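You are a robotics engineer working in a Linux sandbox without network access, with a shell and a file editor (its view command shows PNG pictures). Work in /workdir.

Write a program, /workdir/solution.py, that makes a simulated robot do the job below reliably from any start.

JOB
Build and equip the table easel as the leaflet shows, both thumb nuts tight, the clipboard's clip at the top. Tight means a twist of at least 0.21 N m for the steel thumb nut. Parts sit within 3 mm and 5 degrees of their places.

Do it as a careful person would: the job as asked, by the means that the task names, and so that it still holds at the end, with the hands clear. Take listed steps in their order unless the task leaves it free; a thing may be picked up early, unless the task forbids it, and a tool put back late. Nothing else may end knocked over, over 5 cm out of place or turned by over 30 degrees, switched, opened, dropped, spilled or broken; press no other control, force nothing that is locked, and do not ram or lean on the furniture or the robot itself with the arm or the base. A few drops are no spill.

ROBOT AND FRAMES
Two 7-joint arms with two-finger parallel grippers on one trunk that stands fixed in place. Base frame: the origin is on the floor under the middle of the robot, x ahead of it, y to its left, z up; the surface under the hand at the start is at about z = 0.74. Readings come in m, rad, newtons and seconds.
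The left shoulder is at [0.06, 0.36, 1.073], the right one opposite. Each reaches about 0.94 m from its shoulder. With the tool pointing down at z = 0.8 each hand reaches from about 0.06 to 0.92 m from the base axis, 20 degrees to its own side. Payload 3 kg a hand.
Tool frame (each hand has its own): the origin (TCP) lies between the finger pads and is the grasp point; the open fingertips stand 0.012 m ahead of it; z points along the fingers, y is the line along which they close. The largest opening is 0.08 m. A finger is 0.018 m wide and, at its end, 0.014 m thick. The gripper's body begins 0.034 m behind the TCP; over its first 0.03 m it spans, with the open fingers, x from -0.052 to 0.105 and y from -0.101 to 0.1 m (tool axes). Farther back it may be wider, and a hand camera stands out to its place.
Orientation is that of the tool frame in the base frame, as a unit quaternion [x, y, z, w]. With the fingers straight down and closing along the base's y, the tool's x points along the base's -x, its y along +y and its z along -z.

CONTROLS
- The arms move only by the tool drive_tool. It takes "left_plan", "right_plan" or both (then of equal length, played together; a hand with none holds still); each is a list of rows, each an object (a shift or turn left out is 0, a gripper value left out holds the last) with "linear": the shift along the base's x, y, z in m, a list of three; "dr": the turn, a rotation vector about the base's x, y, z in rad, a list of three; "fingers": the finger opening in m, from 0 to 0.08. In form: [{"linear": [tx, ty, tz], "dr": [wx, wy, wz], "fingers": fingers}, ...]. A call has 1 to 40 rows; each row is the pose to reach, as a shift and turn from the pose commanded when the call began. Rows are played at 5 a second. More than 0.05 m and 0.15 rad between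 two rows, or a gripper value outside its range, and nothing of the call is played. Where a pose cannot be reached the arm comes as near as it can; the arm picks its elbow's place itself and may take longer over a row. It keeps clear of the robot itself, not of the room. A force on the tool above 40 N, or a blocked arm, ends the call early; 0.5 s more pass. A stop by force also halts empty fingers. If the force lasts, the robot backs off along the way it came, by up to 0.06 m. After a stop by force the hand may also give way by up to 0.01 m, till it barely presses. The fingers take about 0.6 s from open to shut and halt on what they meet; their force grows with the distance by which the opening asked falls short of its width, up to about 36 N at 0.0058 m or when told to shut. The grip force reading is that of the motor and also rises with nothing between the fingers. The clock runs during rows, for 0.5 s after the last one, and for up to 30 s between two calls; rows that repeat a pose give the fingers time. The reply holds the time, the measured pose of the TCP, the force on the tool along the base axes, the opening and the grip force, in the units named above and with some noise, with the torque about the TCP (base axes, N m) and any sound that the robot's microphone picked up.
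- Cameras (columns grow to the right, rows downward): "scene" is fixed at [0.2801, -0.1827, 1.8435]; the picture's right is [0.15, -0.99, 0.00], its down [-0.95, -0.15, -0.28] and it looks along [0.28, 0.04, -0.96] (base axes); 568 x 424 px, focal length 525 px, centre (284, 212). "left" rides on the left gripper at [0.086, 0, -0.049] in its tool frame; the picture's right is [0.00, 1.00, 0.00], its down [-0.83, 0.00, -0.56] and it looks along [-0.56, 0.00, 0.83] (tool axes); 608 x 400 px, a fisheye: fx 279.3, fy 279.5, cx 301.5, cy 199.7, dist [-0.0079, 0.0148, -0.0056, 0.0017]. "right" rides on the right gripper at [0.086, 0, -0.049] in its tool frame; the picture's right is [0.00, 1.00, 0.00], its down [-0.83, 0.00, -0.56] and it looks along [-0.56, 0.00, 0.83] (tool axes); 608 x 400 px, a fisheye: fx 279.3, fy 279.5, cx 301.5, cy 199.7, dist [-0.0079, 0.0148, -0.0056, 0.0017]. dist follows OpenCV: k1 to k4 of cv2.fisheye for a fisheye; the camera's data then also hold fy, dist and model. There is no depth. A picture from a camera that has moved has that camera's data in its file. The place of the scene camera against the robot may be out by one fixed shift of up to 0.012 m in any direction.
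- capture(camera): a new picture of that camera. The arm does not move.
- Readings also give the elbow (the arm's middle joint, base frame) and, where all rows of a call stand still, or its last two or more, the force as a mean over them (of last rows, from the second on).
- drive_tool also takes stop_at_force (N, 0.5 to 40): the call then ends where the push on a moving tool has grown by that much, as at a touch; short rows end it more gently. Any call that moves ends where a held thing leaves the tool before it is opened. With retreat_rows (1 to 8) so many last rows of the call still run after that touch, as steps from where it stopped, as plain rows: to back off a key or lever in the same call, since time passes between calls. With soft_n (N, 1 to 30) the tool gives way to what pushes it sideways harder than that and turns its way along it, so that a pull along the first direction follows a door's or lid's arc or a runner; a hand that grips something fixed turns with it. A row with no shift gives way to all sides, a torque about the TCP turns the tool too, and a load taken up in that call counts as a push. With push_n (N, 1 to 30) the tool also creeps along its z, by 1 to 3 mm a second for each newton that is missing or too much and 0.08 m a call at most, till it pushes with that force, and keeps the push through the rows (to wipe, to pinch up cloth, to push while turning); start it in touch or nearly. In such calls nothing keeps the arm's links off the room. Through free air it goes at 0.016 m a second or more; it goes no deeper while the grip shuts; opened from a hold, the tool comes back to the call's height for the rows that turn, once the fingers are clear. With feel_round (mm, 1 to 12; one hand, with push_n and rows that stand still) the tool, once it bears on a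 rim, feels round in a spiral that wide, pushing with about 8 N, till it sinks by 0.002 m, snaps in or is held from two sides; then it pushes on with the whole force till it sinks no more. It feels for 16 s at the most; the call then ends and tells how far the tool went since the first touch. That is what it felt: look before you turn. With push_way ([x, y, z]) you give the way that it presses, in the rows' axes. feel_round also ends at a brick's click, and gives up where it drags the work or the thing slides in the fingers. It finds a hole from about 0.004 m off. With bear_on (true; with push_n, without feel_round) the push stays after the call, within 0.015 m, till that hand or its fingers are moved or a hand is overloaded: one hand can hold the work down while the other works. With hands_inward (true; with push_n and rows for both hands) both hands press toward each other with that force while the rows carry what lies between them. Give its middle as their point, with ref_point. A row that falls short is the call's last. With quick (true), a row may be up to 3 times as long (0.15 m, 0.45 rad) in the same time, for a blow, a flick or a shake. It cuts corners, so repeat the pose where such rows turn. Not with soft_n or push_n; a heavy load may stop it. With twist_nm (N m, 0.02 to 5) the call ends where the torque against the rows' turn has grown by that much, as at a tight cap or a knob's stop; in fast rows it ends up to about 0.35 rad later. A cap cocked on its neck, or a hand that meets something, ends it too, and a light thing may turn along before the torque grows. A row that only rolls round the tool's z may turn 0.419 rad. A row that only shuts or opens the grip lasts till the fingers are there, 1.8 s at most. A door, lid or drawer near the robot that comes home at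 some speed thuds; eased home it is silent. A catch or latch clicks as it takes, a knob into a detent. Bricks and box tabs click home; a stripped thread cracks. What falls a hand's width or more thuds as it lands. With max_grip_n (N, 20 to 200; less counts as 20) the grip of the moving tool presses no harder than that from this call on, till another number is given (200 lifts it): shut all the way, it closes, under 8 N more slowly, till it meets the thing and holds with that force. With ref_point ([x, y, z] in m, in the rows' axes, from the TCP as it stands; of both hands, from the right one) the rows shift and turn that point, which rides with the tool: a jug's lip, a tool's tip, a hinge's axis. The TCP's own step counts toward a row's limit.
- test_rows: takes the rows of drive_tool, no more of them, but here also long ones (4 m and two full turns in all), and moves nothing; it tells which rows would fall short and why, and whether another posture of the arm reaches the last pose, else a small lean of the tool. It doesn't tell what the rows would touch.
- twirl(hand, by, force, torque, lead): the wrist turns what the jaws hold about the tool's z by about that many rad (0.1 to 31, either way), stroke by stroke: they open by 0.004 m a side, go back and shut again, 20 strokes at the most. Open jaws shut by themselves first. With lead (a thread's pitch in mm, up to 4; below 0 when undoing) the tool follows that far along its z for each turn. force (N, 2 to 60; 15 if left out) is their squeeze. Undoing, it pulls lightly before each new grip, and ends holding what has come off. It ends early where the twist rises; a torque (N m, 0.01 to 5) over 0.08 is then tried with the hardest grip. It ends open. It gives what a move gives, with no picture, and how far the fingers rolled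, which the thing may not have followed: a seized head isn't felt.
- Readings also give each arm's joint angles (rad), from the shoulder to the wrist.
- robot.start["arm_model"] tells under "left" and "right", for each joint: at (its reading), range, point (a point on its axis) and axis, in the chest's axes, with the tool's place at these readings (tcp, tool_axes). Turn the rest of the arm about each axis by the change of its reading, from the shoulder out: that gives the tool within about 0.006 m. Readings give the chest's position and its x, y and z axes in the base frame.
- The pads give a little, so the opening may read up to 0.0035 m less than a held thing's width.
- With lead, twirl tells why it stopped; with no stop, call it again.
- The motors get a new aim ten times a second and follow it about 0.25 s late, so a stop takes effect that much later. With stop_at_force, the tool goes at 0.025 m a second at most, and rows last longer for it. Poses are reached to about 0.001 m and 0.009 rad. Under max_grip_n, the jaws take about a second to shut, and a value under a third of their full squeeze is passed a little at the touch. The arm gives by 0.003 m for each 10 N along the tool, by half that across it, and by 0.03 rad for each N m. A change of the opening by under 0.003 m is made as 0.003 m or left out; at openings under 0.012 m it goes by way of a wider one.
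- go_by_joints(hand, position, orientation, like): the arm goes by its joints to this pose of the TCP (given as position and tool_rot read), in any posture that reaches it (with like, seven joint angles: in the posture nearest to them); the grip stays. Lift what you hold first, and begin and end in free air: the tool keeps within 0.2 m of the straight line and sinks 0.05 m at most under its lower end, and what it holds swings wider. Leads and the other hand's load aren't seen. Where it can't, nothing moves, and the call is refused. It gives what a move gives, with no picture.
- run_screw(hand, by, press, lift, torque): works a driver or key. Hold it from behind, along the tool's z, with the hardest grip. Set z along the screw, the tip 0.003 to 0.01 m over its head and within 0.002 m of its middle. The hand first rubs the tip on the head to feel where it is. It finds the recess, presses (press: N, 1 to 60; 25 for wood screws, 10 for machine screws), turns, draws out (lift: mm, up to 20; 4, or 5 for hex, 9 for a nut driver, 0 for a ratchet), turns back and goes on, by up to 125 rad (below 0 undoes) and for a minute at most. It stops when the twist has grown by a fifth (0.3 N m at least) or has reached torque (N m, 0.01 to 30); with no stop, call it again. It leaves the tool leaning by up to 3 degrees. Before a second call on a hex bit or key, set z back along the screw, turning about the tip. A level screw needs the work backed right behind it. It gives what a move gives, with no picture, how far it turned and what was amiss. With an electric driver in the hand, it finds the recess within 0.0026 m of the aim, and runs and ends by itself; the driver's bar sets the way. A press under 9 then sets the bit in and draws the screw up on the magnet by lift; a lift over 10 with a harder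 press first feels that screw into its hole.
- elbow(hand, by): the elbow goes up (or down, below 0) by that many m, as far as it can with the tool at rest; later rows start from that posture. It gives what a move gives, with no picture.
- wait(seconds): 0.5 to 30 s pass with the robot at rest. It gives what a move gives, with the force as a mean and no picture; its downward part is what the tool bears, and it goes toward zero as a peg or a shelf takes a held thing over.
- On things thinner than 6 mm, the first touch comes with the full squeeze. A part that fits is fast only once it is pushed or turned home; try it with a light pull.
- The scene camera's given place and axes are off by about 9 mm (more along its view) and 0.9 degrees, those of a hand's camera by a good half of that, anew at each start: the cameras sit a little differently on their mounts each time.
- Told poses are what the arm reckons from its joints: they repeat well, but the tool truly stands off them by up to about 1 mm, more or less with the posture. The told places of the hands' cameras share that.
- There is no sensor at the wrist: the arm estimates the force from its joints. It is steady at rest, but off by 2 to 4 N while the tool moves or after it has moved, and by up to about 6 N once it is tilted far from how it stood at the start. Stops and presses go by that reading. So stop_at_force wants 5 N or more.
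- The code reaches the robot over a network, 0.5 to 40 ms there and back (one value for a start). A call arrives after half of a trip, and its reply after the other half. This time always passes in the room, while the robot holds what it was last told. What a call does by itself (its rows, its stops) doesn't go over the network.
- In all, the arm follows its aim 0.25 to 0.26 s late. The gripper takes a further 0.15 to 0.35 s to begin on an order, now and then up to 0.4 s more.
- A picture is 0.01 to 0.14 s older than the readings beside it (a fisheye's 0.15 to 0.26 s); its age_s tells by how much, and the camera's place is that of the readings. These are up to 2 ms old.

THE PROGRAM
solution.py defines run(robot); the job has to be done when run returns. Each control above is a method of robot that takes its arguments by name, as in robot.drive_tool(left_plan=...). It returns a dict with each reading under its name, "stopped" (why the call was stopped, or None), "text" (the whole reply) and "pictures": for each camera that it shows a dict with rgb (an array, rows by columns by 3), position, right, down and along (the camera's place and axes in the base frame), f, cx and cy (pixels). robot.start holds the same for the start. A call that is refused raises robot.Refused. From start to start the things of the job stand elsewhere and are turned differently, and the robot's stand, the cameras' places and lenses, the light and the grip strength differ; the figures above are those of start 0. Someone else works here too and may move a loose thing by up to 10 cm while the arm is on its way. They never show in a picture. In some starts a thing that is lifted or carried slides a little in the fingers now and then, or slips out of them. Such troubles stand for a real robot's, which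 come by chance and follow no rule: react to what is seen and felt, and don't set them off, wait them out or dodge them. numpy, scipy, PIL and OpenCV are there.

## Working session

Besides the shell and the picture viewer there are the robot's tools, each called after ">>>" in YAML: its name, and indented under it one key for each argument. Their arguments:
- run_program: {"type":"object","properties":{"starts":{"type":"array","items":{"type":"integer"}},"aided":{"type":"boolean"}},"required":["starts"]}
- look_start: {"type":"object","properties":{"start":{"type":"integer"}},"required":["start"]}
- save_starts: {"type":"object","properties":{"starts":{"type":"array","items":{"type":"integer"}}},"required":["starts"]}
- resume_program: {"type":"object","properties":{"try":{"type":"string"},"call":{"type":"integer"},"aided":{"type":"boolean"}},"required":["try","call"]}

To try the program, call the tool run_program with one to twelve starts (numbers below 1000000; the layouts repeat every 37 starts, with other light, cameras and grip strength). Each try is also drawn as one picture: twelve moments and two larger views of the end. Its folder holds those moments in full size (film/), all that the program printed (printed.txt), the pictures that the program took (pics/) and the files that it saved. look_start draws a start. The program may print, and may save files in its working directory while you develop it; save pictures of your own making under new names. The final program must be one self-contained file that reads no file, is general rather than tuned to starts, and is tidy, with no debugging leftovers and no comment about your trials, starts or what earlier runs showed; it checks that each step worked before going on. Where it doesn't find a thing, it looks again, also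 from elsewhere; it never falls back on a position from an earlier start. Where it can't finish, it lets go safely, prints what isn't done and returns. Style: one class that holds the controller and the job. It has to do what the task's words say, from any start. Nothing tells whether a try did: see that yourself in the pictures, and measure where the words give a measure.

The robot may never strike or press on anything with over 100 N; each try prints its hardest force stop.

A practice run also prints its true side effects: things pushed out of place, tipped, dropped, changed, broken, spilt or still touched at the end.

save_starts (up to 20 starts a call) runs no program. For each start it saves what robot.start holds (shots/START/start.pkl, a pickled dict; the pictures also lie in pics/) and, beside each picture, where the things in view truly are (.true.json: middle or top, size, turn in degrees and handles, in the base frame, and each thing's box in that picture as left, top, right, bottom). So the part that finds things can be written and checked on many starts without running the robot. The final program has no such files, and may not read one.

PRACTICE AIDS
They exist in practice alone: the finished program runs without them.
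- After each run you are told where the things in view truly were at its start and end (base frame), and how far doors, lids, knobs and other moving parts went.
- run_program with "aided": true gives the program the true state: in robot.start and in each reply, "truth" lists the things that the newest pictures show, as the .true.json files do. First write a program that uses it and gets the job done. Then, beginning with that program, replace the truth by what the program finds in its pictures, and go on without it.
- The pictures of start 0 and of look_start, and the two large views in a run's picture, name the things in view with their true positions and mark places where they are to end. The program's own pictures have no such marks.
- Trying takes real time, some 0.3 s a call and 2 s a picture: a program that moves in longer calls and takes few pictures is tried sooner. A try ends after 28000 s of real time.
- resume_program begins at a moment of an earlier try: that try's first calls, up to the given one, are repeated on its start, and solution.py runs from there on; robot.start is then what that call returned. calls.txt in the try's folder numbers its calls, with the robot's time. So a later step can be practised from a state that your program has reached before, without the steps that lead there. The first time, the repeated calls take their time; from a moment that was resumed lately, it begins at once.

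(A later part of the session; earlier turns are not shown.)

```bash
cd /workdir; cat > tab.py <<'E'
import json, pickle, numpy as np
def truth(i):
    out={}
    for c in ['scene','left','right']:
        for t in json.load(open(f'shots/{i}/pics/000_{c}.true.json'))['things']:
            out[(t['name'],tuple(t['centre']))]=t
    return list(out.values())
if __name__=='__main__':
  for i in range(37):
    T=truth(i)
    d=pickle.load(open(f'shots/{i}/start.pkl','rb'))
    def g(n): return [t for t in T if n in t['name']]
    cb=g('clipboard')[0]; le=g('ledge')[0]; bar=g('clamp')[0]
    print(i,len(T),'clip',cb['centre'],cb['yaw'],'ledge',le['centre'],le['yaw'],'bar',bar['centre'],bar['yaw'],'cheeks',[(t['centre'][:2],t['yaw']) for t in g('cheek')], 'L',np.round(d['left_position'],2),'R',np.round(d['right_position'],2))
E
python3 tab.py
```

```text
0 16 clip [0.67, -0.485, 0.771] -90.0 ledge [0.73, 0.15, 0.773] -90.0 bar [0.545, 0.15, 0.765] -90.0 cheeks [([0.54, -0.485], -180.0), ([0.47, -0.485], -180.0)] L [0.58 0.28 1.  ] R [ 0.53 -0.19  1.01]
1 16 clip [0.82, -0.435, 0.771] -90.0 ledge [0.88, 0.2, 0.773] -90.0 bar [0.695, 0.2, 0.765] -90.0 cheeks [([0.69, -0.435], 180.0), ([0.62, -0.435], 180.0)] L [0.46 0.24 1.06] R [ 0.57 -0.29  1.08]
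2 16 clip [0.82, -0.435, 0.771] -90.0 ledge [0.88, 0.2, 0.773] -90.0 bar [0.695, 0.2, 0.765] -90.0 cheeks [([0.69, -0.435], 180.0), ([0.62, -0.435], 180.0)] L [0.57 0.21 1.06] R [ 0.53 -0.21  1.05]
3 16 clip [0.82, -0.335, 0.771] -90.0 ledge [0.88, 0.3, 0.773] -90.0 bar [0.695, 0.3, 0.765] -90.0 cheeks [([0.69, -0.335], -180.0), ([0.62, -0.335], -180.0)] L [0.6  0.34 1.05] R [ 0.64 -0.18  1.06]
4 16 clip [0.62, -0.435, 0.771] -90.0 ledge [0.68, 0.2, 0.773] -90.0 bar [0.495, 0.2, 0.765] -90.0 cheeks [([0.49, -0.435], -180.0), ([0.42, -0.435], -180.0)] L [0.63 0.29 1.05] R [ 0.57 -0.22  1.  ]
5 16 clip [0.72, -0.385, 0.771] -90.0 ledge [0.78, 0.25, 0.773] -90.0 bar [0.595, 0.25, 0.765] -90.0 cheeks [([0.59, -0.385], 180.0), ([0.52, -0.385], 180.0)] L [0.42 0.29 1.06] R [ 0.64 -0.12  1.  ]
6 16 clip [0.82, -0.335, 0.771] -90.0 ledge [0.88, 0.3, 0.773] -90.0 bar [0.695, 0.3, 0.765] -90.0 cheeks [([0.69, -0.335], -180.0), ([0.62, -0.335], -180.0)] L [0.52 0.43 1.06] R [ 0.57 -0.13  1.08]
7 16 clip [0.82, -0.435, 0.771] -90.0 ledge [0.88, 0.2, 0.773] -90.0 bar [0.695, 0.2, 0.765] -90.0 cheeks [([0.69, -0.435], 180.0), ([0.62, -0.435], 180.0)] L [0.62 0.31 1.09] R [ 0.48 -0.19  1.  ]
8 16 clip [0.77, -0.435, 0.771] -90.0 ledge [0.83, 0.2, 0.773] -90.0 bar [0.645, 0.2, 0.765] -90.0 cheeks [([0.64, -0.435], -180.0), ([0.57, -0.435], -180.0)] L [0.6  0.25 1.01] R [ 0.64 -0.24  1.03]
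9 16 clip [0.72, -0.435, 0.771] -90.0 ledge [0.78, 0.2, 0.773] -90.0 bar [0.595, 0.2, 0.765] -90.0 cheeks [([0.59, -0.435], 180.0), ([0.52, -0.435], 180.0)] L [0.54 0.23 1.06] R [ 0.51 -0.21  1.04]
10 16 clip [0.67, -0.485, 0.771] -90.0 ledge [0.73, 0.15, 0.773] -90.0 bar [0.545, 0.15, 0.765] -90.0 cheeks [([0.54, -0.485], -180.0), ([0.47, -0.485], -180.0)] L [0.54 0.23 1.03] R [ 0.5  -0.24  1.04]
11 16 clip [0.77, -0.335, 0.771] -90.0 ledge [0.83, 0.3, 0.773] -90.0 bar [0.645, 0.3, 0.765] -90.0 cheeks [([0.64, -0.335], 180.0), ([0.57, -0.335], 180.0)] L [0.41 0.37 1.04] R [ 0.66 -0.13  1.  ]
12 16 clip [0.72, -0.435, 0.771] -90.0 ledge [0.78, 0.2, 0.773] -90.0 bar [0.595, 0.2, 0.765] -90.0 cheeks [([0.59, -0.435], -180.0), ([0.52, -0.435], -180.0)] L [0.54 0.22 1.06] R [ 0.54 -0.19  1.06]
13 16 clip [0.72, -0.435, 0.771] -90.0 ledge [0.78, 0.2, 0.773] -90.0 bar [0.595, 0.2, 0.765] -90.0 cheeks [([0.59, -0.435], -180.0), ([0.52, -0.435], -180.0)] L [0.5  0.28 1.02] R [ 0.56 -0.17  1.  ]
14 16 clip [0.87, -0.485, 0.771] -90.0 ledge [0.93, 0.15, 0.773] -90.0 bar [0.745, 0.15, 0.765] -90.0 cheeks [([0.74, -0.485], 180.0), ([0.67, -0.485], 180.0)] L [0.62 0.21 1.02] R [ 0.51 -0.21  1.03]
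15 16 clip [0.77, -0.535, 0.771] -90.0 ledge [0.83, 0.1, 0.773] -90.0 bar [0.645, 0.1, 0.765] -90.0 cheeks [([0.64, -0.535], -180.0), ([0.57, -0.535], -180.0)] L [0.56 0.21 1.04] R [ 0.54 -0.33  1.04]
16 16 clip [0.77, -0.435, 0.771] -90.0 ledge [0.83, 0.2, 0.773] -90.0 bar [0.645, 0.2, 0.765] -90.0 cheeks [([0.64, -0.435], -180.0), ([0.57, -0.435], -180.0)] L [0.59 0.25 1.01] R [ 0.55 -0.15  1.  ]
17 16 clip [0.72, -0.385, 0.771] -90.0 ledge [0.78, 0.25, 0.773] -90.0 bar [0.595, 0.25, 0.765] -90.0 cheeks [([0.59, -0.385], -180.0), ([0.52, -0.385], -180.0)] L [0.44 0.3  1.06] R [ 0.48 -0.08  1.05]
18 16 clip [0.82, -0.485, 0.771] -90.0 ledge [0.88, 0.15, 0.773] -90.0 bar [0.695, 0.15, 0.765] -90.0 cheeks [([0.69, -0.485], -180.0), ([0.62, -0.485], -180.0)] L [0.55 0.26 1.06] R [ 0.56 -0.24  1.08]
19 16 clip [0.82, -0.485, 0.771] -90.0 ledge [0.88, 0.15, 0.773] -90.0 bar [0.695, 0.15, 0.765] -90.0 cheeks [([0.69, -0.485], 180.0), ([0.62, -0.485], 180.0)] L [0.53 0.27 1.03] R [ 0.6  -0.19  1.03]
20 16 clip [0.72, -0.485, 0.771] -90.0 ledge [0.78, 0.15, 0.773] -90.0 bar [0.595, 0.15, 0.765] -90.0 cheeks [([0.59, -0.485], 180.0), ([0.52, -0.485], 180.0)] L [0.66 0.2  0.99] R [ 0.5  -0.21  1.01]
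21 16 clip [0.87, -0.335, 0.771] -90.0 ledge [0.93, 0.3, 0.773] -90.0 bar [0.745, 0.3, 0.765] -90.0 cheeks [([0.74, -0.335], -180.0), ([0.67, -0.335], -180.0)] L [0.53 0.28 1.05] R [ 0.62 -0.18  1.  ]
22 16 clip [0.82, -0.485, 0.771] -90.0 ledge [0.88, 0.15, 0.773] -90.0 bar [0.695, 0.15, 0.765] -90.0 cheeks [([0.69, -0.485], -180.0), ([0.62, -0.485], -180.0)] L [0.48 0.23 1.07] R [ 0.57 -0.28  1.01]
23 16 clip [0.82, -0.535, 0.771] -90.0 ledge [0.88, 0.1, 0.773] -90.0 bar [0.695, 0.1, 0.765] -90.0 cheeks [([0.69, -0.535], -180.0), ([0.62, -0.535], -180.0)] L [0.49 0.19 1.03] R [ 0.51 -0.2   1.09]
24 16 clip [0.72, -0.435, 0.771] -90.0 ledge [0.78, 0.2, 0.773] -90.0 bar [0.595, 0.2, 0.765] -90.0 cheeks [([0.59, -0.435], 180.0), ([0.52, -0.435], 180.0)] L [0.53 0.24 1.01] R [ 0.58 -0.28  1.03]
25 16 clip [0.87, -0.485, 0.771] -90.0 ledge [0.93, 0.15, 0.773] -90.0 bar [0.745, 0.15, 0.765] -90.0 cheeks [([0.74, -0.485], -180.0), ([0.67, -0.485], -180.0)] L [0.49 0.17 1.04] R [ 0.59 -0.32  1.09]
26 16 clip [0.72, -0.435, 0.771] -90.0 ledge [0.78, 0.2, 0.773] -90.0 bar [0.595, 0.2, 0.765] -90.0 cheeks [([0.59, -0.435], 180.0), ([0.52, -0.435], 180.0)] L [0.52 0.28 1.1 ] R [ 0.66 -0.17  1.02]
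27 16 clip [0.72, -0.335, 0.771] -90.0 ledge [0.78, 0.3, 0.773] -90.0 bar [0.595, 0.3, 0.765] -90.0 cheeks [([0.59, -0.335], -180.0), ([0.52, -0.335], -180.0)] L [0.39 0.34 1.03] R [ 0.59 -0.14  1.01]
28 16 clip [0.82, -0.435, 0.771] -90.0 ledge [0.88, 0.2, 0.773] -90.0 bar [0.695, 0.2, 0.765] -90.0 cheeks [([0.69, -0.435], 180.0), ([0.62, -0.435], 180.0)] L [0.53 0.3  1.09] R [ 0.47 -0.2   1.02]
29 16 clip [0.82, -0.435, 0.771] -90.0 ledge [0.88, 0.2, 0.773] -90.0 bar [0.695, 0.2, 0.765] -90.0 cheeks [([0.69, -0.435], -180.0), ([0.62, -0.435], -180.0)] L [0.58 0.35 1.09] R [ 0.66 -0.19  1.04]
30 16 clip [0.67, -0.385, 0.771] -90.0 ledge [0.73, 0.25, 0.773] -90.0 bar [0.545, 0.25, 0.765] -90.0 cheeks [([0.54, -0.385], -180.0), ([0.47, -0.385], -180.0)] L [0.44 0.27 1.08] R [ 0.57 -0.14  1.07]
31 16 clip [0.72, -0.485, 0.771] -90.0 ledge [0.78, 0.15, 0.773] -90.0 bar [0.595, 0.15, 0.765] -90.0 cheeks [([0.59, -0.485], -180.0), ([0.52, -0.485], -180.0)] L [0.53 0.26 1.07] R [ 0.62 -0.25  1.  ]
32 16 clip [0.72, -0.385, 0.771] -90.0 ledge [0.78, 0.25, 0.773] -90.0 bar [0.595, 0.25, 0.765] -90.0 cheeks [([0.59, -0.385], -180.0), ([0.52, -0.385], -180.0)] L [0.54 0.33 1.06] R [ 0.64 -0.21  1.  ]
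33 16 clip [0.77, -0.535, 0.771] -90.0 ledge [0.83, 0.1, 0.773] -90.0 bar [0.645, 0.1, 0.765] -90.0 cheeks [([0.64, -0.535], -180.0), ([0.57, -0.535], -180.0)] L [0.59 0.24 1.01] R [ 0.48 -0.22  1.01]
34 16 clip [0.72, -0.435, 0.771] -90.0 ledge [0.78, 0.2, 0.773] -90.0 bar [0.595, 0.2, 0.765] -90.0 cheeks [([0.59, -0.435], -180.0), ([0.52, -0.435], -180.0)] L [0.5  0.29 1.01] R [ 0.58 -0.14  1.02]
35 16 clip [0.77, -0.385, 0.771] -90.0 ledge [0.83, 0.25, 0.773] -90.0 bar [0.645, 0.25, 0.765] -90.0 cheeks [([0.64, -0.385], -180.0), ([0.57, -0.385], -180.0)] L [0.58 0.33 1.02] R [ 0.58 -0.11  1.08]
36 16 clip [0.72, -0.435, 0.771] -90.0 ledge [0.78, 0.2, 0.773] -90.0 bar [0.595, 0.2, 0.765] -90.0 cheeks [([0.59, -0.435], 180.0), ([0.52, -0.435], 180.0)] L [0.5  0.3  0.99] R [ 0.55 -0.14  1.07]
```

```bash
cd /workdir; cat > tab2.py <<'E'
from tab import *
for i in range(37):
    T=truth(i)
    def g(n): return [t for t in T if n in t['name']]
    le=g('ledge')[0]
    o=np.array([le['centre'][0]-0.73+0.63,le['centre'][1]-0.15-0.165,0])
    s=f'{i:2d} o={o[:2].round(3)}'
    for n in ['washer','nut','peg','yellow','blue','tape']:
        s+=' |'+n[:3]
        for t in g(n):
            c=(np.array(t['centre'])-o)*1000
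            s+=f' ({c[0]:.0f},{c[1]:.0f},{c[2]:.0f}'+(f',T{t["tilt"]}' if t['tilt'] else '')+')'
    print(s)
print(set((t['name'],tuple(t['size'])) for i in range(37) for t in truth(i)))
for i in range(37):
    d=pickle.load(open(f'shots/{i}/start.pkl','rb'))
    p=d['pictures']
    print(i,p['scene']['position'],p['scene']['along'],p['scene']['f'],p['scene']['rgb'].shape,p['left']['f'],p['left']['cx'],p['left']['cy'],p['right']['f'],p['left']['rgb'].shape, d['left_tool_rot'])
E
python3 tab2.py
```

```text
 0 o=[ 0.63  -0.165] |was (8,247,751) (-188,32,751) |nut (-144,136,757) (-175,-32,757) |peg (-53,-194,763) (-117,-181,763) |yel (-192,315,772) |blu (-89,465,769,T16) |tap (-146,220,758)
 1 o=[ 0.78  -0.115] |was (-161,92,751) (-52,296,751) |nut (-175,30,757) (-225,-106,750,T14) |peg (-143,-132,763) (-51,-225,763) |yel (-151,326,772) |blu (-228,399,769,T19) |tap (-165,225,758)
 2 o=[ 0.78  -0.115] |was (-175,145,751) (-158,68,751) |nut (-175,30,757) (-183,-52,757) |peg (-119,-199,763) (-189,-263,763) |yel (-165,317,772) |blu (-224,421,770,T24) |tap (-180,213,758)
 3 o=[ 0.78  -0.015] |was (3,292,751) (-197,177,751) |nut (-175,30,757) (-208,-20,757) |peg (-60,-245,763) (-201,-264,763) |yel (-165,317,772) |blu (-199,414,772) |tap (-139,232,758)
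 4 o=[ 0.58  -0.115] |was (-145,133,751) (-192,161,751) |nut (-175,30,757) (-160,-22,757) |peg (-207,-215,763) (-128,-207,763) |yel (-165,317,772) |blu (-92,459,770,T24) |tap (-163,247,758)
 5 o=[ 0.68  -0.065] |was (-142,238,751) (-197,110,751) |nut (-175,30,757) (-166,-23,757) |peg (-210,-140,763) (-200,-212,763) |yel (-165,317,772) |blu (-164,464,769,T17) |tap (-199,220,758)
 6 o=[ 0.78  -0.015] |was (-116,192,751) (-51,222,751) |nut (-197,34,757) (-175,-32,757) |peg (-25,-186,763) (-146,-183,763) |yel (-146,302,772) |blu (-185,417,772) |tap (-197,218,758)
 7 o=[ 0.78  -0.115] |was (-99,218,751) (-200,86,751) |nut (-175,30,757) (-192,-48,757) |peg (-19,-188,763) (-206,-276,763) |yel (-153,324,772) |blu (-116,464,769,T18) |tap (-165,225,758)
 8 o=[ 0.73  -0.115] |was (-63,240,751) (-181,157,751) |nut (-175,30,757) (-175,-32,757) |peg (-191,-246,763) (-203,-182,763) |yel (-143,321,772) |blu (-119,439,772) |tap (-165,225,758)
 9 o=[ 0.68  -0.115] |was (-165,144,751) (-186,74,751) |nut (-175,30,757) (-231,-40,753,T90) |peg (-180,-105,768) (24,-200,763) |yel (-165,317,772) |blu (-155,434,772) |tap (-171,211,758)
10 o=[ 0.63  -0.165] |was (7,188,751) (-85,189,751) |nut (-176,89,757) (-207,-63,757) |peg (27,-197,763) (-209,-121,763) |yel (-155,304,772) |blu (-165,405,772) |tap (-184,186,758)
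11 o=[ 0.73  -0.015] |was (1,334,751) (-113,200,751) |nut (-197,15,757) (-175,-32,757) |peg (-117,-261,763) (-162,-144,768,T1) |yel (-165,317,772) |blu (-228,419,769,T18) |tap (-165,225,758)
12 o=[ 0.68  -0.115] |was (11,400,751) (-180,127,751) |nut (-177,17,757) (-162,-70,757) |peg (-133,-230,763) (-145,-124,763) |yel (-167,302,772) |blu (-196,446,772) |tap (-165,225,758)
13 o=[ 0.68  -0.115] |was (-175,145,751) (-93,205,751) |nut (-193,45,757) (-225,-91,750,T14) |peg (-156,-159,763) (-200,-244,763) |yel (-189,319,772) |blu (-199,464,769,T18) |tap (-165,225,758)
14 o=[ 0.83  -0.165] |was (-110,397,751) (-175,90,751) |nut (-175,30,757) (-208,-50,757) |peg (-157,-117,763) (-186,-226,763) |yel (-165,317,772) |blu (-206,416,772) |tap (-156,235,758)
15 o=[ 0.73  -0.215] |was (-179,131,751) (-112,324,751) |nut (-178,14,757) (-230,-56,753,T90) |peg (-179,-187,763) (-113,-188,763) |yel (-194,325,772) |blu (-192,419,772) |tap (-173,250,758)
16 o=[ 0.73  -0.115] |was (-175,145,751) (-175,90,751) |nut (-191,30,757) (-226,-17,751,T33) |peg (-102,-184,763) (-146,-132,756,T90) |yel (-165,317,772) |blu (-164,464,769,T18) |tap (-158,215,758)
17 o=[ 0.68  -0.065] |was (-158,163,751) (-161,-14,751) |nut (-179,42,757) (-223,-78,752,T53) |peg (-206,-285,763) (-175,-188,763) |yel (-191,338,772) |blu (-86,447,772) |tap (-191,238,758)
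18 o=[ 0.78  -0.165] |was (-109,217,751) (-175,90,751) |nut (-175,30,757) (-163,-64,757) |peg (-162,-137,768) (-51,-238,763) |yel (-165,317,772) |blu (-165,405,772) |tap (-165,225,758)
19 o=[ 0.78  -0.165] |was (-178,26,751) (-49,226,751) |nut (-165,86,757) (-162,-40,757) |peg (-56,-213,763) (41,-183,763) |yel (-183,306,772) |blu (-107,462,769,T19) |tap (-147,217,758)
20 o=[ 0.68  -0.165] |was (61,306,751) (-199,151,751) |nut (-175,30,757) (-198,-41,757) |peg (-161,-145,768,T4) (11,-194,763) |yel (-151,302,772) |blu (-138,410,772) |tap (-165,225,758)
21 o=[ 0.83  -0.015] |was (-190,128,751) (-175,90,751) |nut (-175,30,757) (-214,-102,757) |peg (-154,-145,763) (-57,-227,763) |yel (-180,326,772) |blu (-202,427,772) |tap (-179,216,758)
22 o=[ 0.78  -0.165] |was (-71,199,751) (-179,98,751) |nut (-175,30,757) (-194,-34,757) |peg (-118,-261,763) (-180,-155,768) |yel (-165,317,772) |blu (-198,407,772) |tap (-143,210,758)
23 o=[ 0.78  -0.215] |was (-195,88,751) (-109,240,751) |nut (-175,30,757) (-204,-19,757) |peg (-192,-262,763) (-158,-132,763) |yel (-165,317,772) |blu (-168,439,772) |tap (-165,225,758)
24 o=[ 0.68  -0.115] |was (-149,199,751) (13,338,751) |nut (-175,30,757) (-175,-32,757) |peg (-121,-208,763) (-37,-186,763) |yel (-198,301,772) |blu (-197,402,772) |tap (-180,90,758)
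25 o=[ 0.83  -0.165] |was (-63,234,751) (-158,121,751) |nut (-175,30,757) (-223,-15,752,T52) |peg (-13,-202,763) (-194,-207,763) |yel (-168,343,772) |blu (-202,441,772) |tap (-165,225,758)
26 o=[ 0.68  -0.115] |was (-198,303,751) (-169,124,751) |nut (-175,30,757) (-213,-25,757) |peg (-34,-198,763) (-150,-179,763) |yel (-176,365,772) |blu (-179,439,772) |tap (-165,225,758)
27 o=[ 0.68  -0.015] |was (1,289,751) (-180,161,751) |nut (-159,28,757) (-194,-72,757) |peg (-207,-203,763) (-192,-248,763) |yel (-165,317,772) |blu (-195,432,772) |tap (-194,245,758)
28 o=[ 0.78  -0.115] |was (-66,193,751) (-160,194,751) |nut (-175,30,757) (-172,-68,757) |peg (-199,-251,763) (-117,-188,763) |yel (-142,358,772) |blu (-176,465,768,T16) |tap (-156,251,758)
29 o=[ 0.78  -0.115] |was (-175,145,751) (-175,90,751) |nut (-175,30,757) (-175,-32,757) |peg (-89,-182,763) (-55,-222,763) |yel (-170,307,772) |blu (-147,442,772) |tap (-165,225,758)
30 o=[ 0.63  -0.065] |was (-145,131,751) (-189,81,751) |nut (-175,30,757) (-223,-115,752,T53) |peg (-117,-182,763) (-132,-224,763) |yel (-142,301,772) |blu (-225,380,770,T22) |tap (-165,225,758)
31 o=[ 0.68  -0.165] |was (-140,353,751) (-63,189,751) |nut (-159,72,757) (-186,-67,757) |peg (-203,-199,763) (-52,-212,763) |yel (176,366,763) |blu (-149,428,772) |tap (-173,287,758)
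32 o=[ 0.68  -0.065] |was (-163,129,751) (1,247,751) |nut (-175,30,757) (-214,-29,757) |peg (22,-187,763) (66,-201,763) |yel (-182,301,772) |blu (-186,416,772) |tap (-165,225,758)
33 o=[ 0.73  -0.215] |was (-161,125,751) (10,315,751) |nut (-196,75,757) (-175,-32,757) |peg (99,-200,763) (-209,-249,763) |yel (-165,317,772) |blu (-229,419,769,T18) |tap (-165,225,758)
34 o=[ 0.68  -0.115] |was (-183,376,751) (-175,90,751) |nut (-175,30,757) (-175,-32,757) |peg (-119,-264,763) (-54,-203,763) |yel (-141,301,772) |blu (-225,435,770,T21) |tap (-165,225,758)
35 o=[ 0.73  -0.065] |was (-191,86,751) (-80,187,751) |nut (-158,27,757) (-160,-59,757) |peg (-61,-215,763) (10,-202,763) |yel (-153,302,772) |blu (-224,435,770,T23) |tap (-155,218,758)
36 o=[ 0.68  -0.115] |was (-175,145,751) (-94,194,751) |nut (-167,94,757) (-213,-63,757) |peg (-122,-229,763) (-145,-161,763) |yel (-170,296,772) |blu (-109,443,772) |tap (-191,206,758)
{('blue water cup', (0.05, 0.05, 0.046)), ('red stop peg', (0.014, 0.014, 0.028)), ('black clamp bar', (0.17, 0.024, 0.012)), ('green low-tack tape', (0.054, 0.054, 0.019)), ('sketch clipboard', (0.19, 0.14, 0.024)), ('yellow water cup', (0.05, 0.05, 0.046)), ('lipped easel ledge', (0.24, 0.032, 0.028)), ('easel slat', (0.24, 0.028, 0.01)), ('easel cheek', (0.012, 0.22, 0.095)), ('steel thumb nut', (0.028, 0.028, 0.016)), ('nylon washer', (0.022, 0.022, 0.005))}
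0 [ 0.2801 -0.1827  1.8435] [ 0.2762  0.0424 -0.9602] 525.4 (424, 568, 3) 279.3 301.5 199.7 279.3 (400, 608, 3) [0.0, 1.0, 0.0, 0.001]
1 [0.4764 0.1983 1.7782] [ 0.215  -0.2605 -0.9412] 456.5 (424, 568, 3) 279.3 301.5 199.7 279.3 (400, 608, 3) [0.0, 1.0, 0.0, 0.0]
2 [ 0.494  -0.3429  1.8269] [ 0.1444  0.1994 -0.9692] 410.8 (424, 568, 3) 279.3 301.5 199.7 279.3 (400, 608, 3) [0.0, 1.0, 0.0, 0.0]
3 [ 0.4036 -0.1478  1.8342] [ 0.2805  0.145  -0.9488] 535.9 (424, 568, 3) 279.3 301.5 199.7 279.3 (400, 608, 3) [-0.002, 1.0, -0.001, -0.001]
4 [0.2373 0.0779 1.8326] [ 0.2034 -0.1353 -0.9697] 446.9 (424, 568, 3) 279.3 301.5 199.7 279.3 (400, 608, 3) [0.0, 1.0, 0.0, 0.0]
5 [0.3911 0.0583 1.8673] [ 0.1272 -0.0641 -0.9898] 457.0 (424, 568, 3) 279.3 301.5 199.7 279.3 (400, 608, 3) [0.0, 1.0, 0.0, 0.0]
6 [0.4614 0.0128 1.8601] [ 0.1532 -0.0231 -0.9879] 505.1 (424, 568, 3) 279.3 301.5 199.7 279.3 (400, 608, 3) [-0.001, 1.0, 0.0, -0.001]
7 [ 0.476  -0.0705  1.8683] [ 0.1743 -0.0188 -0.9845] 519.8 (424, 568, 3) 279.3 301.5 199.7 279.3 (400, 608, 3) [0.0, 1.0, 0.0, 0.0]
8 [0.3014 0.8114 1.8052] [ 0.2545 -0.6175 -0.7443] 582.5 (424, 568, 3) 279.3 301.5 199.7 279.3 (400, 608, 3) [-0.001, 1.0, 0.0, 0.0]
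9 [ 0.1834 -0.1676  1.7882] [ 0.3952  0.0585 -0.9167] 535.9 (424, 568, 3) 279.3 301.5 199.7 279.3 (400, 608, 3) [0.001, 1.0, 0.0, 0.0]
10 [ 0.1579 -0.1984  2.1725] [ 0.2481  0.02   -0.9685] 582.5 (424, 568, 3) 279.3 301.5 199.7 279.3 (400, 608, 3) [0.0, 1.0, 0.0, 0.0]
11 [ 0.4149 -0.2836  1.8086] [ 0.1951  0.2611 -0.9454] 453.5 (424, 568, 3) 279.3 301.5 199.7 279.3 (400, 608, 3) [-0.001, 1.0, 0.0, 0.0]
12 [0.3165 0.7739 1.2146] [ 0.2831 -0.8444 -0.4548] 566.7 (424, 568, 3) 279.3 301.5 199.7 279.3 (400, 608, 3) [-0.002, 1.0, 0.0, 0.0]
13 [ 0.3178 -0.1859  1.8559] [ 0.3032  0.0962 -0.9481] 548.5 (424, 568, 3) 279.3 301.5 199.7 279.3 (400, 608, 3) [0.0, 1.0, 0.0, 0.0]
14 [ 0.4889 -0.435   1.798 ] [ 0.2152  0.2482 -0.9445] 439.7 (424, 568, 3) 279.3 301.5 199.7 279.3 (400, 608, 3) [0.0, 1.0, 0.001, -0.001]
15 [ 0.2101 -0.3588  2.1414] [ 0.3152  0.113  -0.9423] 582.5 (424, 568, 3) 279.3 301.5 199.7 279.3 (400, 608, 3) [0.001, 1.0, 0.0, 0.0]
16 [ 0.264  -0.4136  2.1388] [ 0.2782  0.2117 -0.9369] 582.5 (424, 568, 3) 279.3 301.5 199.7 279.3 (400, 608, 3) [0.0, 1.0, 0.0, -0.001]
17 [ 0.3454 -0.1071  1.8588] [ 0.2226  0.0462 -0.9738] 552.0 (424, 568, 3) 279.3 301.5 199.7 279.3 (400, 608, 3) [0.0, 1.0, 0.0, 0.0]
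18 [0.5002 0.099  1.8023] [ 0.1997 -0.1475 -0.9687] 450.5 (424, 568, 3) 279.3 301.5 199.7 279.3 (400, 608, 3) [-0.001, 1.0, 0.001, 0.0]
19 [0.4608 0.0443 1.8389] [ 0.212  -0.1489 -0.9659] 500.6 (424, 568, 3) 279.3 301.5 199.7 279.3 (400, 608, 3) [-0.002, 1.0, -0.001, 0.0]
20 [ 0.2097 -0.2487  1.7769] [ 0.4154  0.1143 -0.9024] 511.8 (424, 568, 3) 279.3 301.5 199.7 279.3 (400, 608, 3) [0.0, 1.0, 0.0, 0.0]
21 [ 0.4943 -0.2492  1.8177] [ 0.2237  0.2306 -0.947 ] 489.7 (424, 568, 3) 279.3 301.5 199.7 279.3 (400, 608, 3) [0.0, 1.0, 0.0, 0.0]
22 [ 0.4587 -0.3234  1.8258] [ 0.1984  0.16   -0.967 ] 496.6 (424, 568, 3) 279.3 301.5 199.7 279.3 (400, 608, 3) [-0.003, 1.0, -0.002, -0.001]
23 [ 0.5247 -0.3869  1.8357] [ 0.1488  0.1671 -0.9746] 472.8 (424, 568, 3) 279.3 301.5 199.7 279.3 (400, 608, 3) [0.0, 1.0, 0.0, 0.0]
24 [ 0.3292 -0.1967  1.8221] [ 0.2875  0.124  -0.9497] 512.9 (424, 568, 3) 279.3 301.5 199.7 279.3 (400, 608, 3) [0.0, 1.0, 0.0, 0.0]
25 [ 0.4626 -0.0668  1.8429] [ 0.2349 -0.0332 -0.9715] 526.6 (424, 568, 3) 279.3 301.5 199.7 279.3 (400, 608, 3) [0.001, 1.0, 0.0, 0.001]
26 [ 0.3467 -0.1242  1.8462] [ 0.2265  0.026  -0.9737] 529.9 (424, 568, 3) 279.3 301.5 199.7 279.3 (400, 608, 3) [0.001, 1.0, 0.0, 0.0]
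27 [ 0.3593 -0.1815  1.8417] [ 0.2011  0.1789 -0.9631] 518.8 (424, 568, 3) 279.3 301.5 199.7 279.3 (400, 608, 3) [0.0, 1.0, 0.0, 0.0]
28 [ 0.405  -0.1058  1.852 ] [ 0.2659  0.0226 -0.9637] 517.9 (424, 568, 3) 279.3 301.5 199.7 279.3 (400, 608, 3) [0.0, 1.0, 0.0, 0.0]
29 [ 0.3322 -0.2735  1.7898] [ 0.3528  0.1595 -0.922 ] 543.9 (424, 568, 3) 279.3 301.5 199.7 279.3 (400, 608, 3) [-0.001, 1.0, 0.0, 0.0]
30 [ 0.3677 -0.112   1.8397] [ 0.2127  0.0865 -0.9733] 519.7 (424, 568, 3) 279.3 301.5 199.7 279.3 (400, 608, 3) [0.0, 1.0, 0.0, 0.0]
31 [ 0.3613 -0.3276  1.8135] [ 0.1869  0.1911 -0.9636] 478.9 (424, 568, 3) 279.3 301.5 199.7 279.3 (400, 608, 3) [0.0, 1.0, 0.0, 0.0]
32 [ 0.2123 -0.2626  2.1455] [ 0.2908  0.1587 -0.9435] 582.5 (424, 568, 3) 279.3 301.5 199.7 279.3 (400, 608, 3) [0.0, 1.0, -0.001, 0.0]
33 [ 0.0672 -0.102   2.1197] [ 0.3956 -0.0776 -0.9152] 582.5 (424, 568, 3) 279.3 301.5 199.7 279.3 (400, 608, 3) [-0.001, 1.0, 0.0, 0.0]
34 [ 0.3484 -0.1191  1.8461] [ 0.2095  0.0019 -0.9778] 550.9 (424, 568, 3) 279.3 301.5 199.7 279.3 (400, 608, 3) [-0.001, 1.0, 0.0, 0.0]
35 [ 0.2341 -0.184   2.1526] [ 0.3265  0.1184 -0.9377] 582.5 (424, 568, 3) 279.3 301.5 199.7 279.3 (400, 608, 3) [0.0, 1.0, 0.0, 0.0]
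36 [ 0.3534 -0.1762  1.8537] [ 0.2371  0.0643 -0.9694] 559.3 (424, 568, 3) 279.3 301.5 199.7 279.3 (400, 608, 3) [0.0, 1.0, 0.0, 0.0]
```

```bash
cd /workdir; cat > base.py <<'E'
import numpy as np, cv2, pickle, time
from scipy.spatial.transform import Rotation as Rot
DOWN = np.diag([-1.0, 1.0, -1.0])
def rz(a): return Rot.from_rotvec([0,0,a]).as_matrix()
def ry(a): return Rot.from_rotvec([0,a,0]).as_matrix()
def rx(a): return Rot.from_rotvec([a,0,0]).as_matrix()
D=np.radians
class B:
    def __init__(s, robot):
        s.r=robot; s.last=robot.start; s.n=0
        s.p={h:np.array(robot.start[h+'_position']) for h in ('left','right')}
        s.R={h:Rot.from_quat(robot.start[h+'_tool_rot']).as_matrix() for h in ('left','right')}
    def go(s,h,p=None,R=None,f=None,step=0.04,ang=0.13,hold=0,**kw):
        p=s.p[h] if p is None else np.array(p,float); R=s.R[h] if R is None else R
        d=p-s.p[h]; w=Rot.from_matrix(R@s.R[h].T).as_rotvec()
        n=int(max(1,np.ceil(np.linalg.norm(d)/step),np.ceil(np.linalg.norm(w)/ang)))
        rows=[dict(linear=list(d*(i+1)/n),dr=list(w*(i+1)/n)) for i in range(n)]
        rows+= [dict(rows[-1]) for _ in range(hold)]
        if f is not None: rows[0]['fingers']=f
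        r=s.r.drive_tool(**{h+'_plan':rows},**kw); s.last=r
        s.p[h]=p; s.R[h]=R
        if r['stopped']:
            print('STOP',r['stopped']); s.sync(h)
        return r
    def sync(s,h):
        s.p[h]=np.array(s.last[h+'_position']); s.R[h]=Rot.from_quat(s.last[h+'_tool_rot']).as_matrix()
    def snap(s,h,name):
        r=s.r.capture(camera=h)
        pickle.dump(r,open(name+'.pkl','wb'))
        return r
E
cat base.py > solution.py; cat >> solution.py <<'E'
def run(robot):
    b=B(robot)
    print(dir(robot))
    t=time.time()
    r=b.go('left',[0.5,0.45,1.05])
    print(r['text']); print(r.keys(), r['pictures'].keys(), time.time()-t)
    for i,(p,a) in enumerate([([0.70,-0.165,0.98],-15),([0.75,-0.06,0.98],-15),([0.75,-0.25,0.98],-15),([0.80,-0.06,1.02],-20),([0.80,-0.25,1.02],-20),([0.76,-0.08,0.88],-5),([0.76,-0.22,0.88],-5)]):
        t=time.time()
        r=b.go('right',p,ry(D(a))@DOWN,hold=2)
        t1=time.time()
        r=b.snap('right',f'leaf{i}')
        print(t1-t,time.time()-t1)
    print(r['text']); print(r.keys())
    b.go('right',[0.5,-0.6,1.05],DOWN)
    b.snap('scene','scene')
E
```

```text
(no output)
```

>>> run_program:
  starts: [0]
  aided: true

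```text
start 0: the program ran to its end; ended at 18 s after 17 calls; force stops 0; side effects: none; picture: runs/003_start0/film.png
truly, at the start (base frame, m): black clamp bar middle [0.545, 0.15, 0.765], turned -90.0 degrees; lipped easel ledge middle [0.73, 0.15, 0.773], turned -90.0 degrees; easel cheek middle [0.54, -0.485, 0.802], turned -180.0 degrees; easel slat middle [0.605, 0.15, 0.764], turned -90.0 degrees; red stop peg middle [0.577, -0.359, 0.763], turned -8.0 degrees; nylon washer middle [0.638, 0.082, 0.751], turned -162.0 degrees; blue water cup middle [0.541, 0.3, 0.769], turned 157.0 degrees; easel cheek middle [0.47, -0.485, 0.802], turned -180.0 degrees; easel slat middle [0.666, 0.15, 0.764], turned -90.0 degrees; red stop peg middle [0.513, -0.346, 0.763], turned 17.0 degrees; nylon washer middle [0.442, -0.133, 0.751], turned -75.0 degrees; yellow water cup middle [0.438, 0.15, 0.772], turned 104.0 degrees; green low-tack tape middle [0.484, 0.055, 0.758], turned -114.0 degrees; sketch clipboard middle [0.67, -0.485, 0.771], turned -90.0 degrees; steel thumb nut middle [0.486, -0.029, 0.757], turned 179.0 degrees; steel thumb nut middle [0.455, -0.197, 0.757], turned -90.0 degrees
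truly, at the end (base frame, m): black clamp bar middle [0.545, 0.15, 0.765], turned -90.0 degrees; lipped easel ledge middle [0.73, 0.15, 0.773], turned -90.0 degrees; easel cheek middle [0.54, -0.485, 0.802], turned -180.0 degrees; easel slat middle [0.605, 0.15, 0.764], turned -90.0 degrees; red stop peg middle [0.577, -0.359, 0.763], turned -8.0 degrees; nylon washer middle [0.638, 0.082, 0.751], turned -162.0 degrees; blue water cup middle [0.541, 0.3, 0.769], turned 157.0 degrees; easel cheek middle [0.47, -0.485, 0.802], turned -180.0 degrees; easel slat middle [0.666, 0.15, 0.764], turned -90.0 degrees; red stop peg middle [0.513, -0.346, 0.763], turned 17.0 degrees; nylon washer middle [0.442, -0.133, 0.751], turned -75.0 degrees; yellow water cup middle [0.438, 0.15, 0.772], turned 104.0 degrees; green low-tack tape middle [0.484, 0.055, 0.758], turned -114.0 degrees; sketch clipboard middle [0.67, -0.485, 0.771], turned -90.0 degrees; steel thumb nut middle [0.486, -0.029, 0.757], turned 179.0 degrees; steel thumb nut middle [0.455, -0.197, 0.757], turned -90.0 degrees
['Refused', '__class__', '__delattr__', '__dict__', '__dir__', '__doc__', '__eq__', '__firstlineno__', '__format__', '__ge__', '__getattr__', '__getattribute__', '__getstate__', '__gt__', '__hash__', '__init__', '__init_subclass__', '__le__', '__lt__', '__module__', '__ne__', '__new__', '__reduce__', '__reduce_ex__', '__repr__', '__setattr__', '__sizeof__', '__static_attributes__', '__str__', '__subclasshook__', '__weakref__', '_answer', '_n', 'start']
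time_s: 1.5
left_position: [0.4999, 0.4495, 1.05]
left_tool_rot: [0.0, 1.0, -0.001, 0.001]
left_wrist_force: [-0.6, -1.2, -0.2]
left_moment: [0.14, -0.2, 0.11]
left_gripper_width: 0.08
left_finger_force: 0.1
left_joint angles: [-0.063, -0.276, -0.134, 2.426, -0.04, 0.986, -0.171]
left_elbow: [0.052, 0.3711, 1.3989]
right_position: [0.5317, -0.1928, 1.0063]
right_tool_rot: [-0.002, 1.0, 0.0, 0.0]
right_wrist_force: [0.0, 0.4, -0.7]
right_moment: [-0.1, 0.04, -0.04]
right_gripper_width: 0.08
right_finger_force: 0.1
right_joint angles: [0.255, -0.061, 0.084, 2.32, 0.007, 0.883, 0.332]
right_elbow: [0.119, -0.3369, 1.393]
left joints allow a turn about the tool's z of: [4.189, -2.269]
chest position: [0.0002, 0.0, 1.0729]
chest axes: [[1.0, 0.0, -0.0002], [0.0, 1.0, 0.0001], [0.0002, -0.0001, 1.0]]
dict_keys(['stopped', 'text', 'time_s', 'left_position', 'left_tool_rot', 'left_wrist_force', 'left_moment', 'left_gripper_width', 'left_finger_force', 'left_joint angles', 'left_elbow', 'right_position', 'right_tool_rot', 'right_wrist_force', 'right_moment', 'right_gripper_width', 'right_finger_force', 'right_joint angles', 'right_elbow', "left joints allow a turn about the tool's z of", 'chest position', 'chest axes', 'truth', 'pictures']) dict_keys([]) 0.9818229675292969
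0.9661469459533691 1.1596379280090332
1.0056428909301758 0.8415102958679199
0.915557861328125 0.777397871017456
0.965186357498169 0.8446609973907471
0.9891743659973145 0.8894853591918945
0.9645400047302246 0.8295185565948486
0.7837338447570801 0.7679393291473389
taken
dict_keys(['stopped', 'text', 'taken', 'truth', 'pictures'])
```

```bash
cd /workdir; ls runs/003_start0 runs/003_start0/*/; cat runs/003_start0/calls.txt | cut -c1-200; ls
```

```text
runs/003_start0:
calls.txt
film
film.png
leaf0.pkl
leaf1.pkl
leaf2.pkl
leaf3.pkl
leaf4.pkl
leaf5.pkl
leaf6.pkl
pics
printed.txt
scene.pkl
solution.py

runs/003_start0/film/:
00_0s.png
01_0s.png
02_5s.png
03_5s.png
04_11s.png
05_11s.png
06_18s.png
07_18s.png
08_18s.png
09_18s.png
10_18s.png
11_18s.png

runs/003_start0/pics/:
000_left.json
000_left.png
000_right.json
000_right.png
000_scene.json
000_scene.png
003_right.json
003_right.png
005_right.json
005_right.png
008_right.json
008_right.png
010_right.json
010_right.png
013_right.json
013_right.png
015_right.json
015_right.png
017_right.json
017_right.png
020_scene.json
020_scene.png
1 1.5 s drive_tool
2 3.5 s drive_tool
3 3.5 s capture
4 5.0 s drive_tool
5 5.0 s capture
6 6.9 s drive_tool
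7 7.0 s capture
8 9.1 s drive_tool
9 9.1 s capture
10 11.0 s drive_tool
11 11.0 s capture
12 13.2 s drive_tool
13 13.2 s capture
14 14.9 s drive_tool
15 14.9 s capture
16 18.0 s drive_tool
17 18.1 s capture
base.py
pics
runs
shots
solution.py
start0
tab.py
tab2.py
v
```

View /workdir/runs/003_start0/film.png

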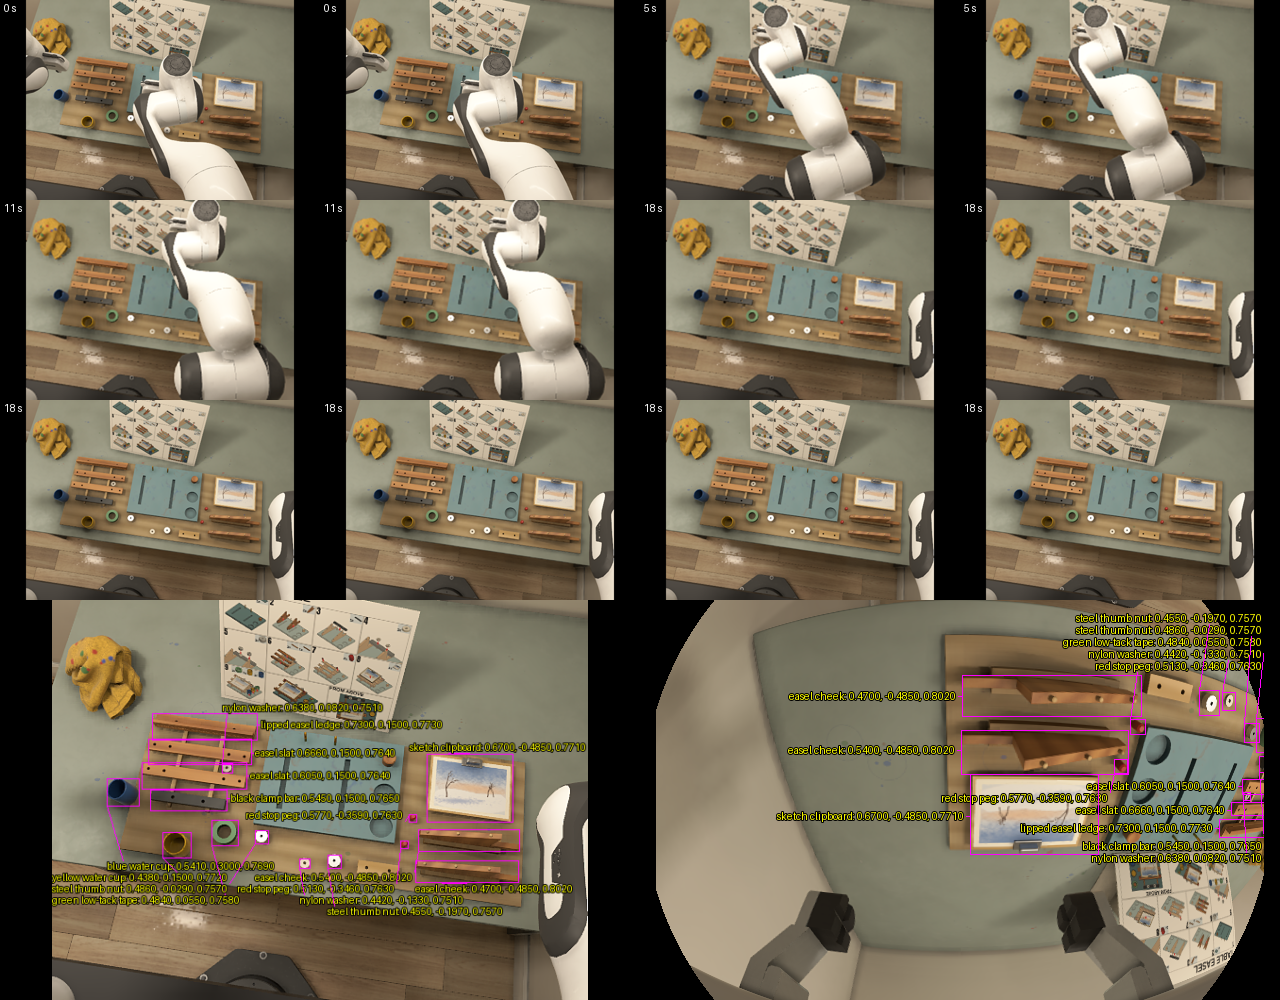

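```bash
cd /workdir; python3 -c "
import cv2, numpy as np, pickle
ims=[pickle.load(open(f'runs/003_start0/leaf{i}.pkl','rb'))['pictures']['right']['rgb'][::-1,::-1,::-1] for i in range(7)]
ims.append(ims[0]*0)
cv2.imwrite('v/m1.png', np.vstack([np.hstack(ims[i*2:i*2+2]) for i in range(4)]))
"
```

```text
(no output)
```

View /workdir/v/m1.png

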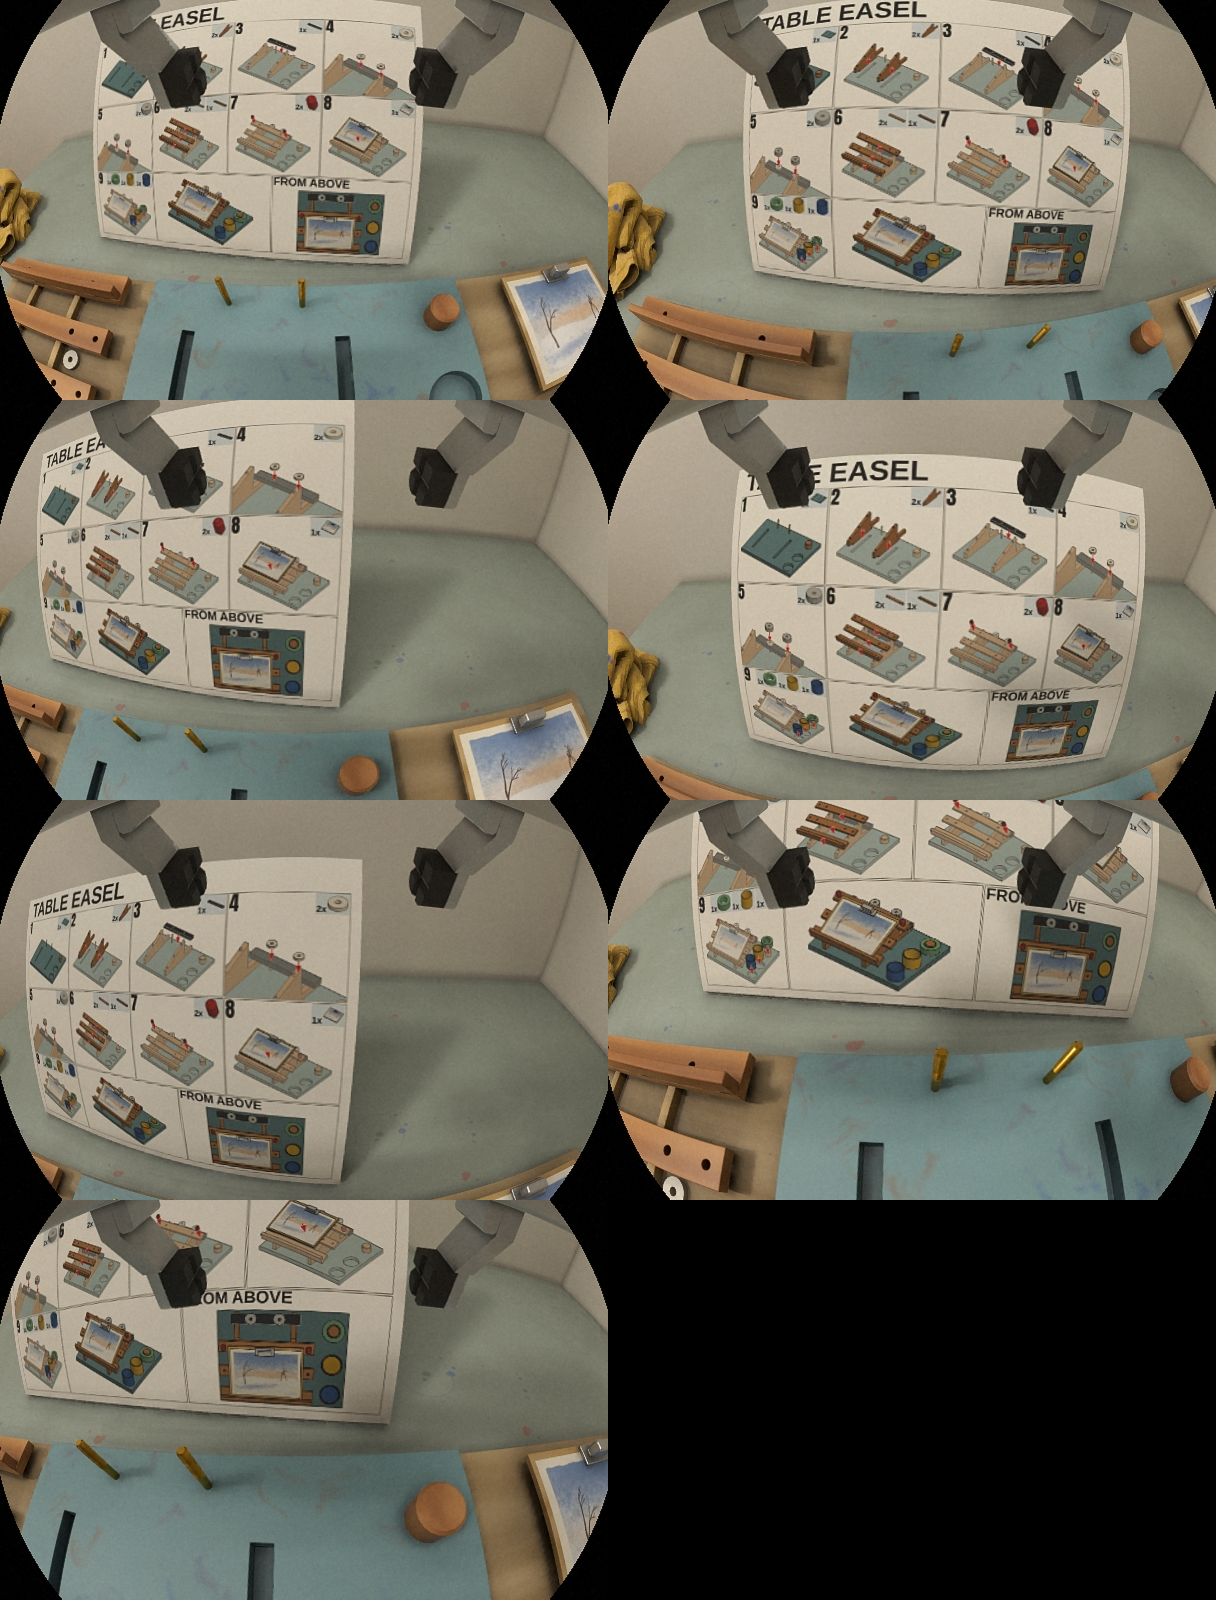

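```bash
cd /workdir; cat base.py > solution.py; cat >> solution.py <<'E'
def run(robot):
    b=B(robot)
    k=[0]
    def view(h,target,dist,yaw,tilt,f=None):
        # camera looks at target from dist; tilt 0 = tool straight down
        R=rz(D(yaw))@ry(D(tilt))@DOWN
        along=R@np.array([-0.563,0,0.826])
        cam=np.array(target)-dist*along
        p=cam-R@np.array([0.086,0,-0.049])
        up=max(b.p[h][2],p[2],0.90)
        if b.p[h][2]<up-0.001: b.go(h,[*b.p[h][:2],up])
        if p[2]<up-0.001: b.go(h,[*p[:2],up],R)
        r=b.go(h,p,R,hold=2,f=f)
        print(k[0],h,np.round(p,3),r[h+'_position'])
        b.snap(h,f'{h}{k[0]:02d}'); k[0]+=1
    b.go('left',[0.45,0.55,1.05])
    # base plate
    for t in [(0.57,-0.26),(0.63,-0.26),(0.71,-0.26),(0.71,-0.09),(0.57,-0.09)]:
        view('right',[*t,0.76],0.16,0,20)
    for yaw in (-60,60,120):
        view('right',[0.64,-0.14,0.76],0.24,yaw,10)
    view('right',[0.73,-0.09,0.78],0.14,0,-10)
    view('right',[0.73,-0.09,0.78],0.14,60,-10)
    view('right',[0.455,-0.29,0.76],0.14,0,10)
    view('right',[0.455,-0.17,0.76],0.12,0,0)
    view('right',[0.54,-0.35,0.76],0.15,-90,0)
    view('right',[0.47,-0.485,0.80],0.20,0,-20)
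    view('right',[0.47,-0.56,0.80],0.17,0,-20)
    view('right',[0.47,-0.41,0.79],0.17,0,-20)
    view('right',[0.505,-0.485,0.80],0.20,0,34)
    view('right',[0.505,-0.485,0.80],0.20,-90,10)
    view('right',[0.505,-0.56,0.80],0.17,90,0)
    view('right',[0.67,-0.485,0.77],0.20,0,25)
    view('right',[0.70,-0.485,0.77],0.20,-90,-10)
    view('right',[0.70,-0.485,0.77],0.20,90,-10)
    b.go('right',[0.5,-0.5,1.05],DOWN)
    for t in [(0.57,0.08),(0.57,0.22),(0.70,0.22),(0.70,0.08)]:
        view('left',[*t,0.76],0.16,0,20)
    view('left',[0.70,0.24,0.77],0.15,-90,-10)
    view('left',[0.58,0.24,0.77],0.15,-90,-10)
    view('left',[0.64,0.15,0.77],0.24,60,10)
    view('left',[0.64,0.15,0.77],0.24,-60,10)
    view('left',[0.54,0.30,0.77],0.16,0,0)
    view('left',[0.46,0.10,0.77],0.16,0,0)
    view('left',[0.64,-0.08,0.77],0.22,-30,10)
E
```

```text
(no output)
```

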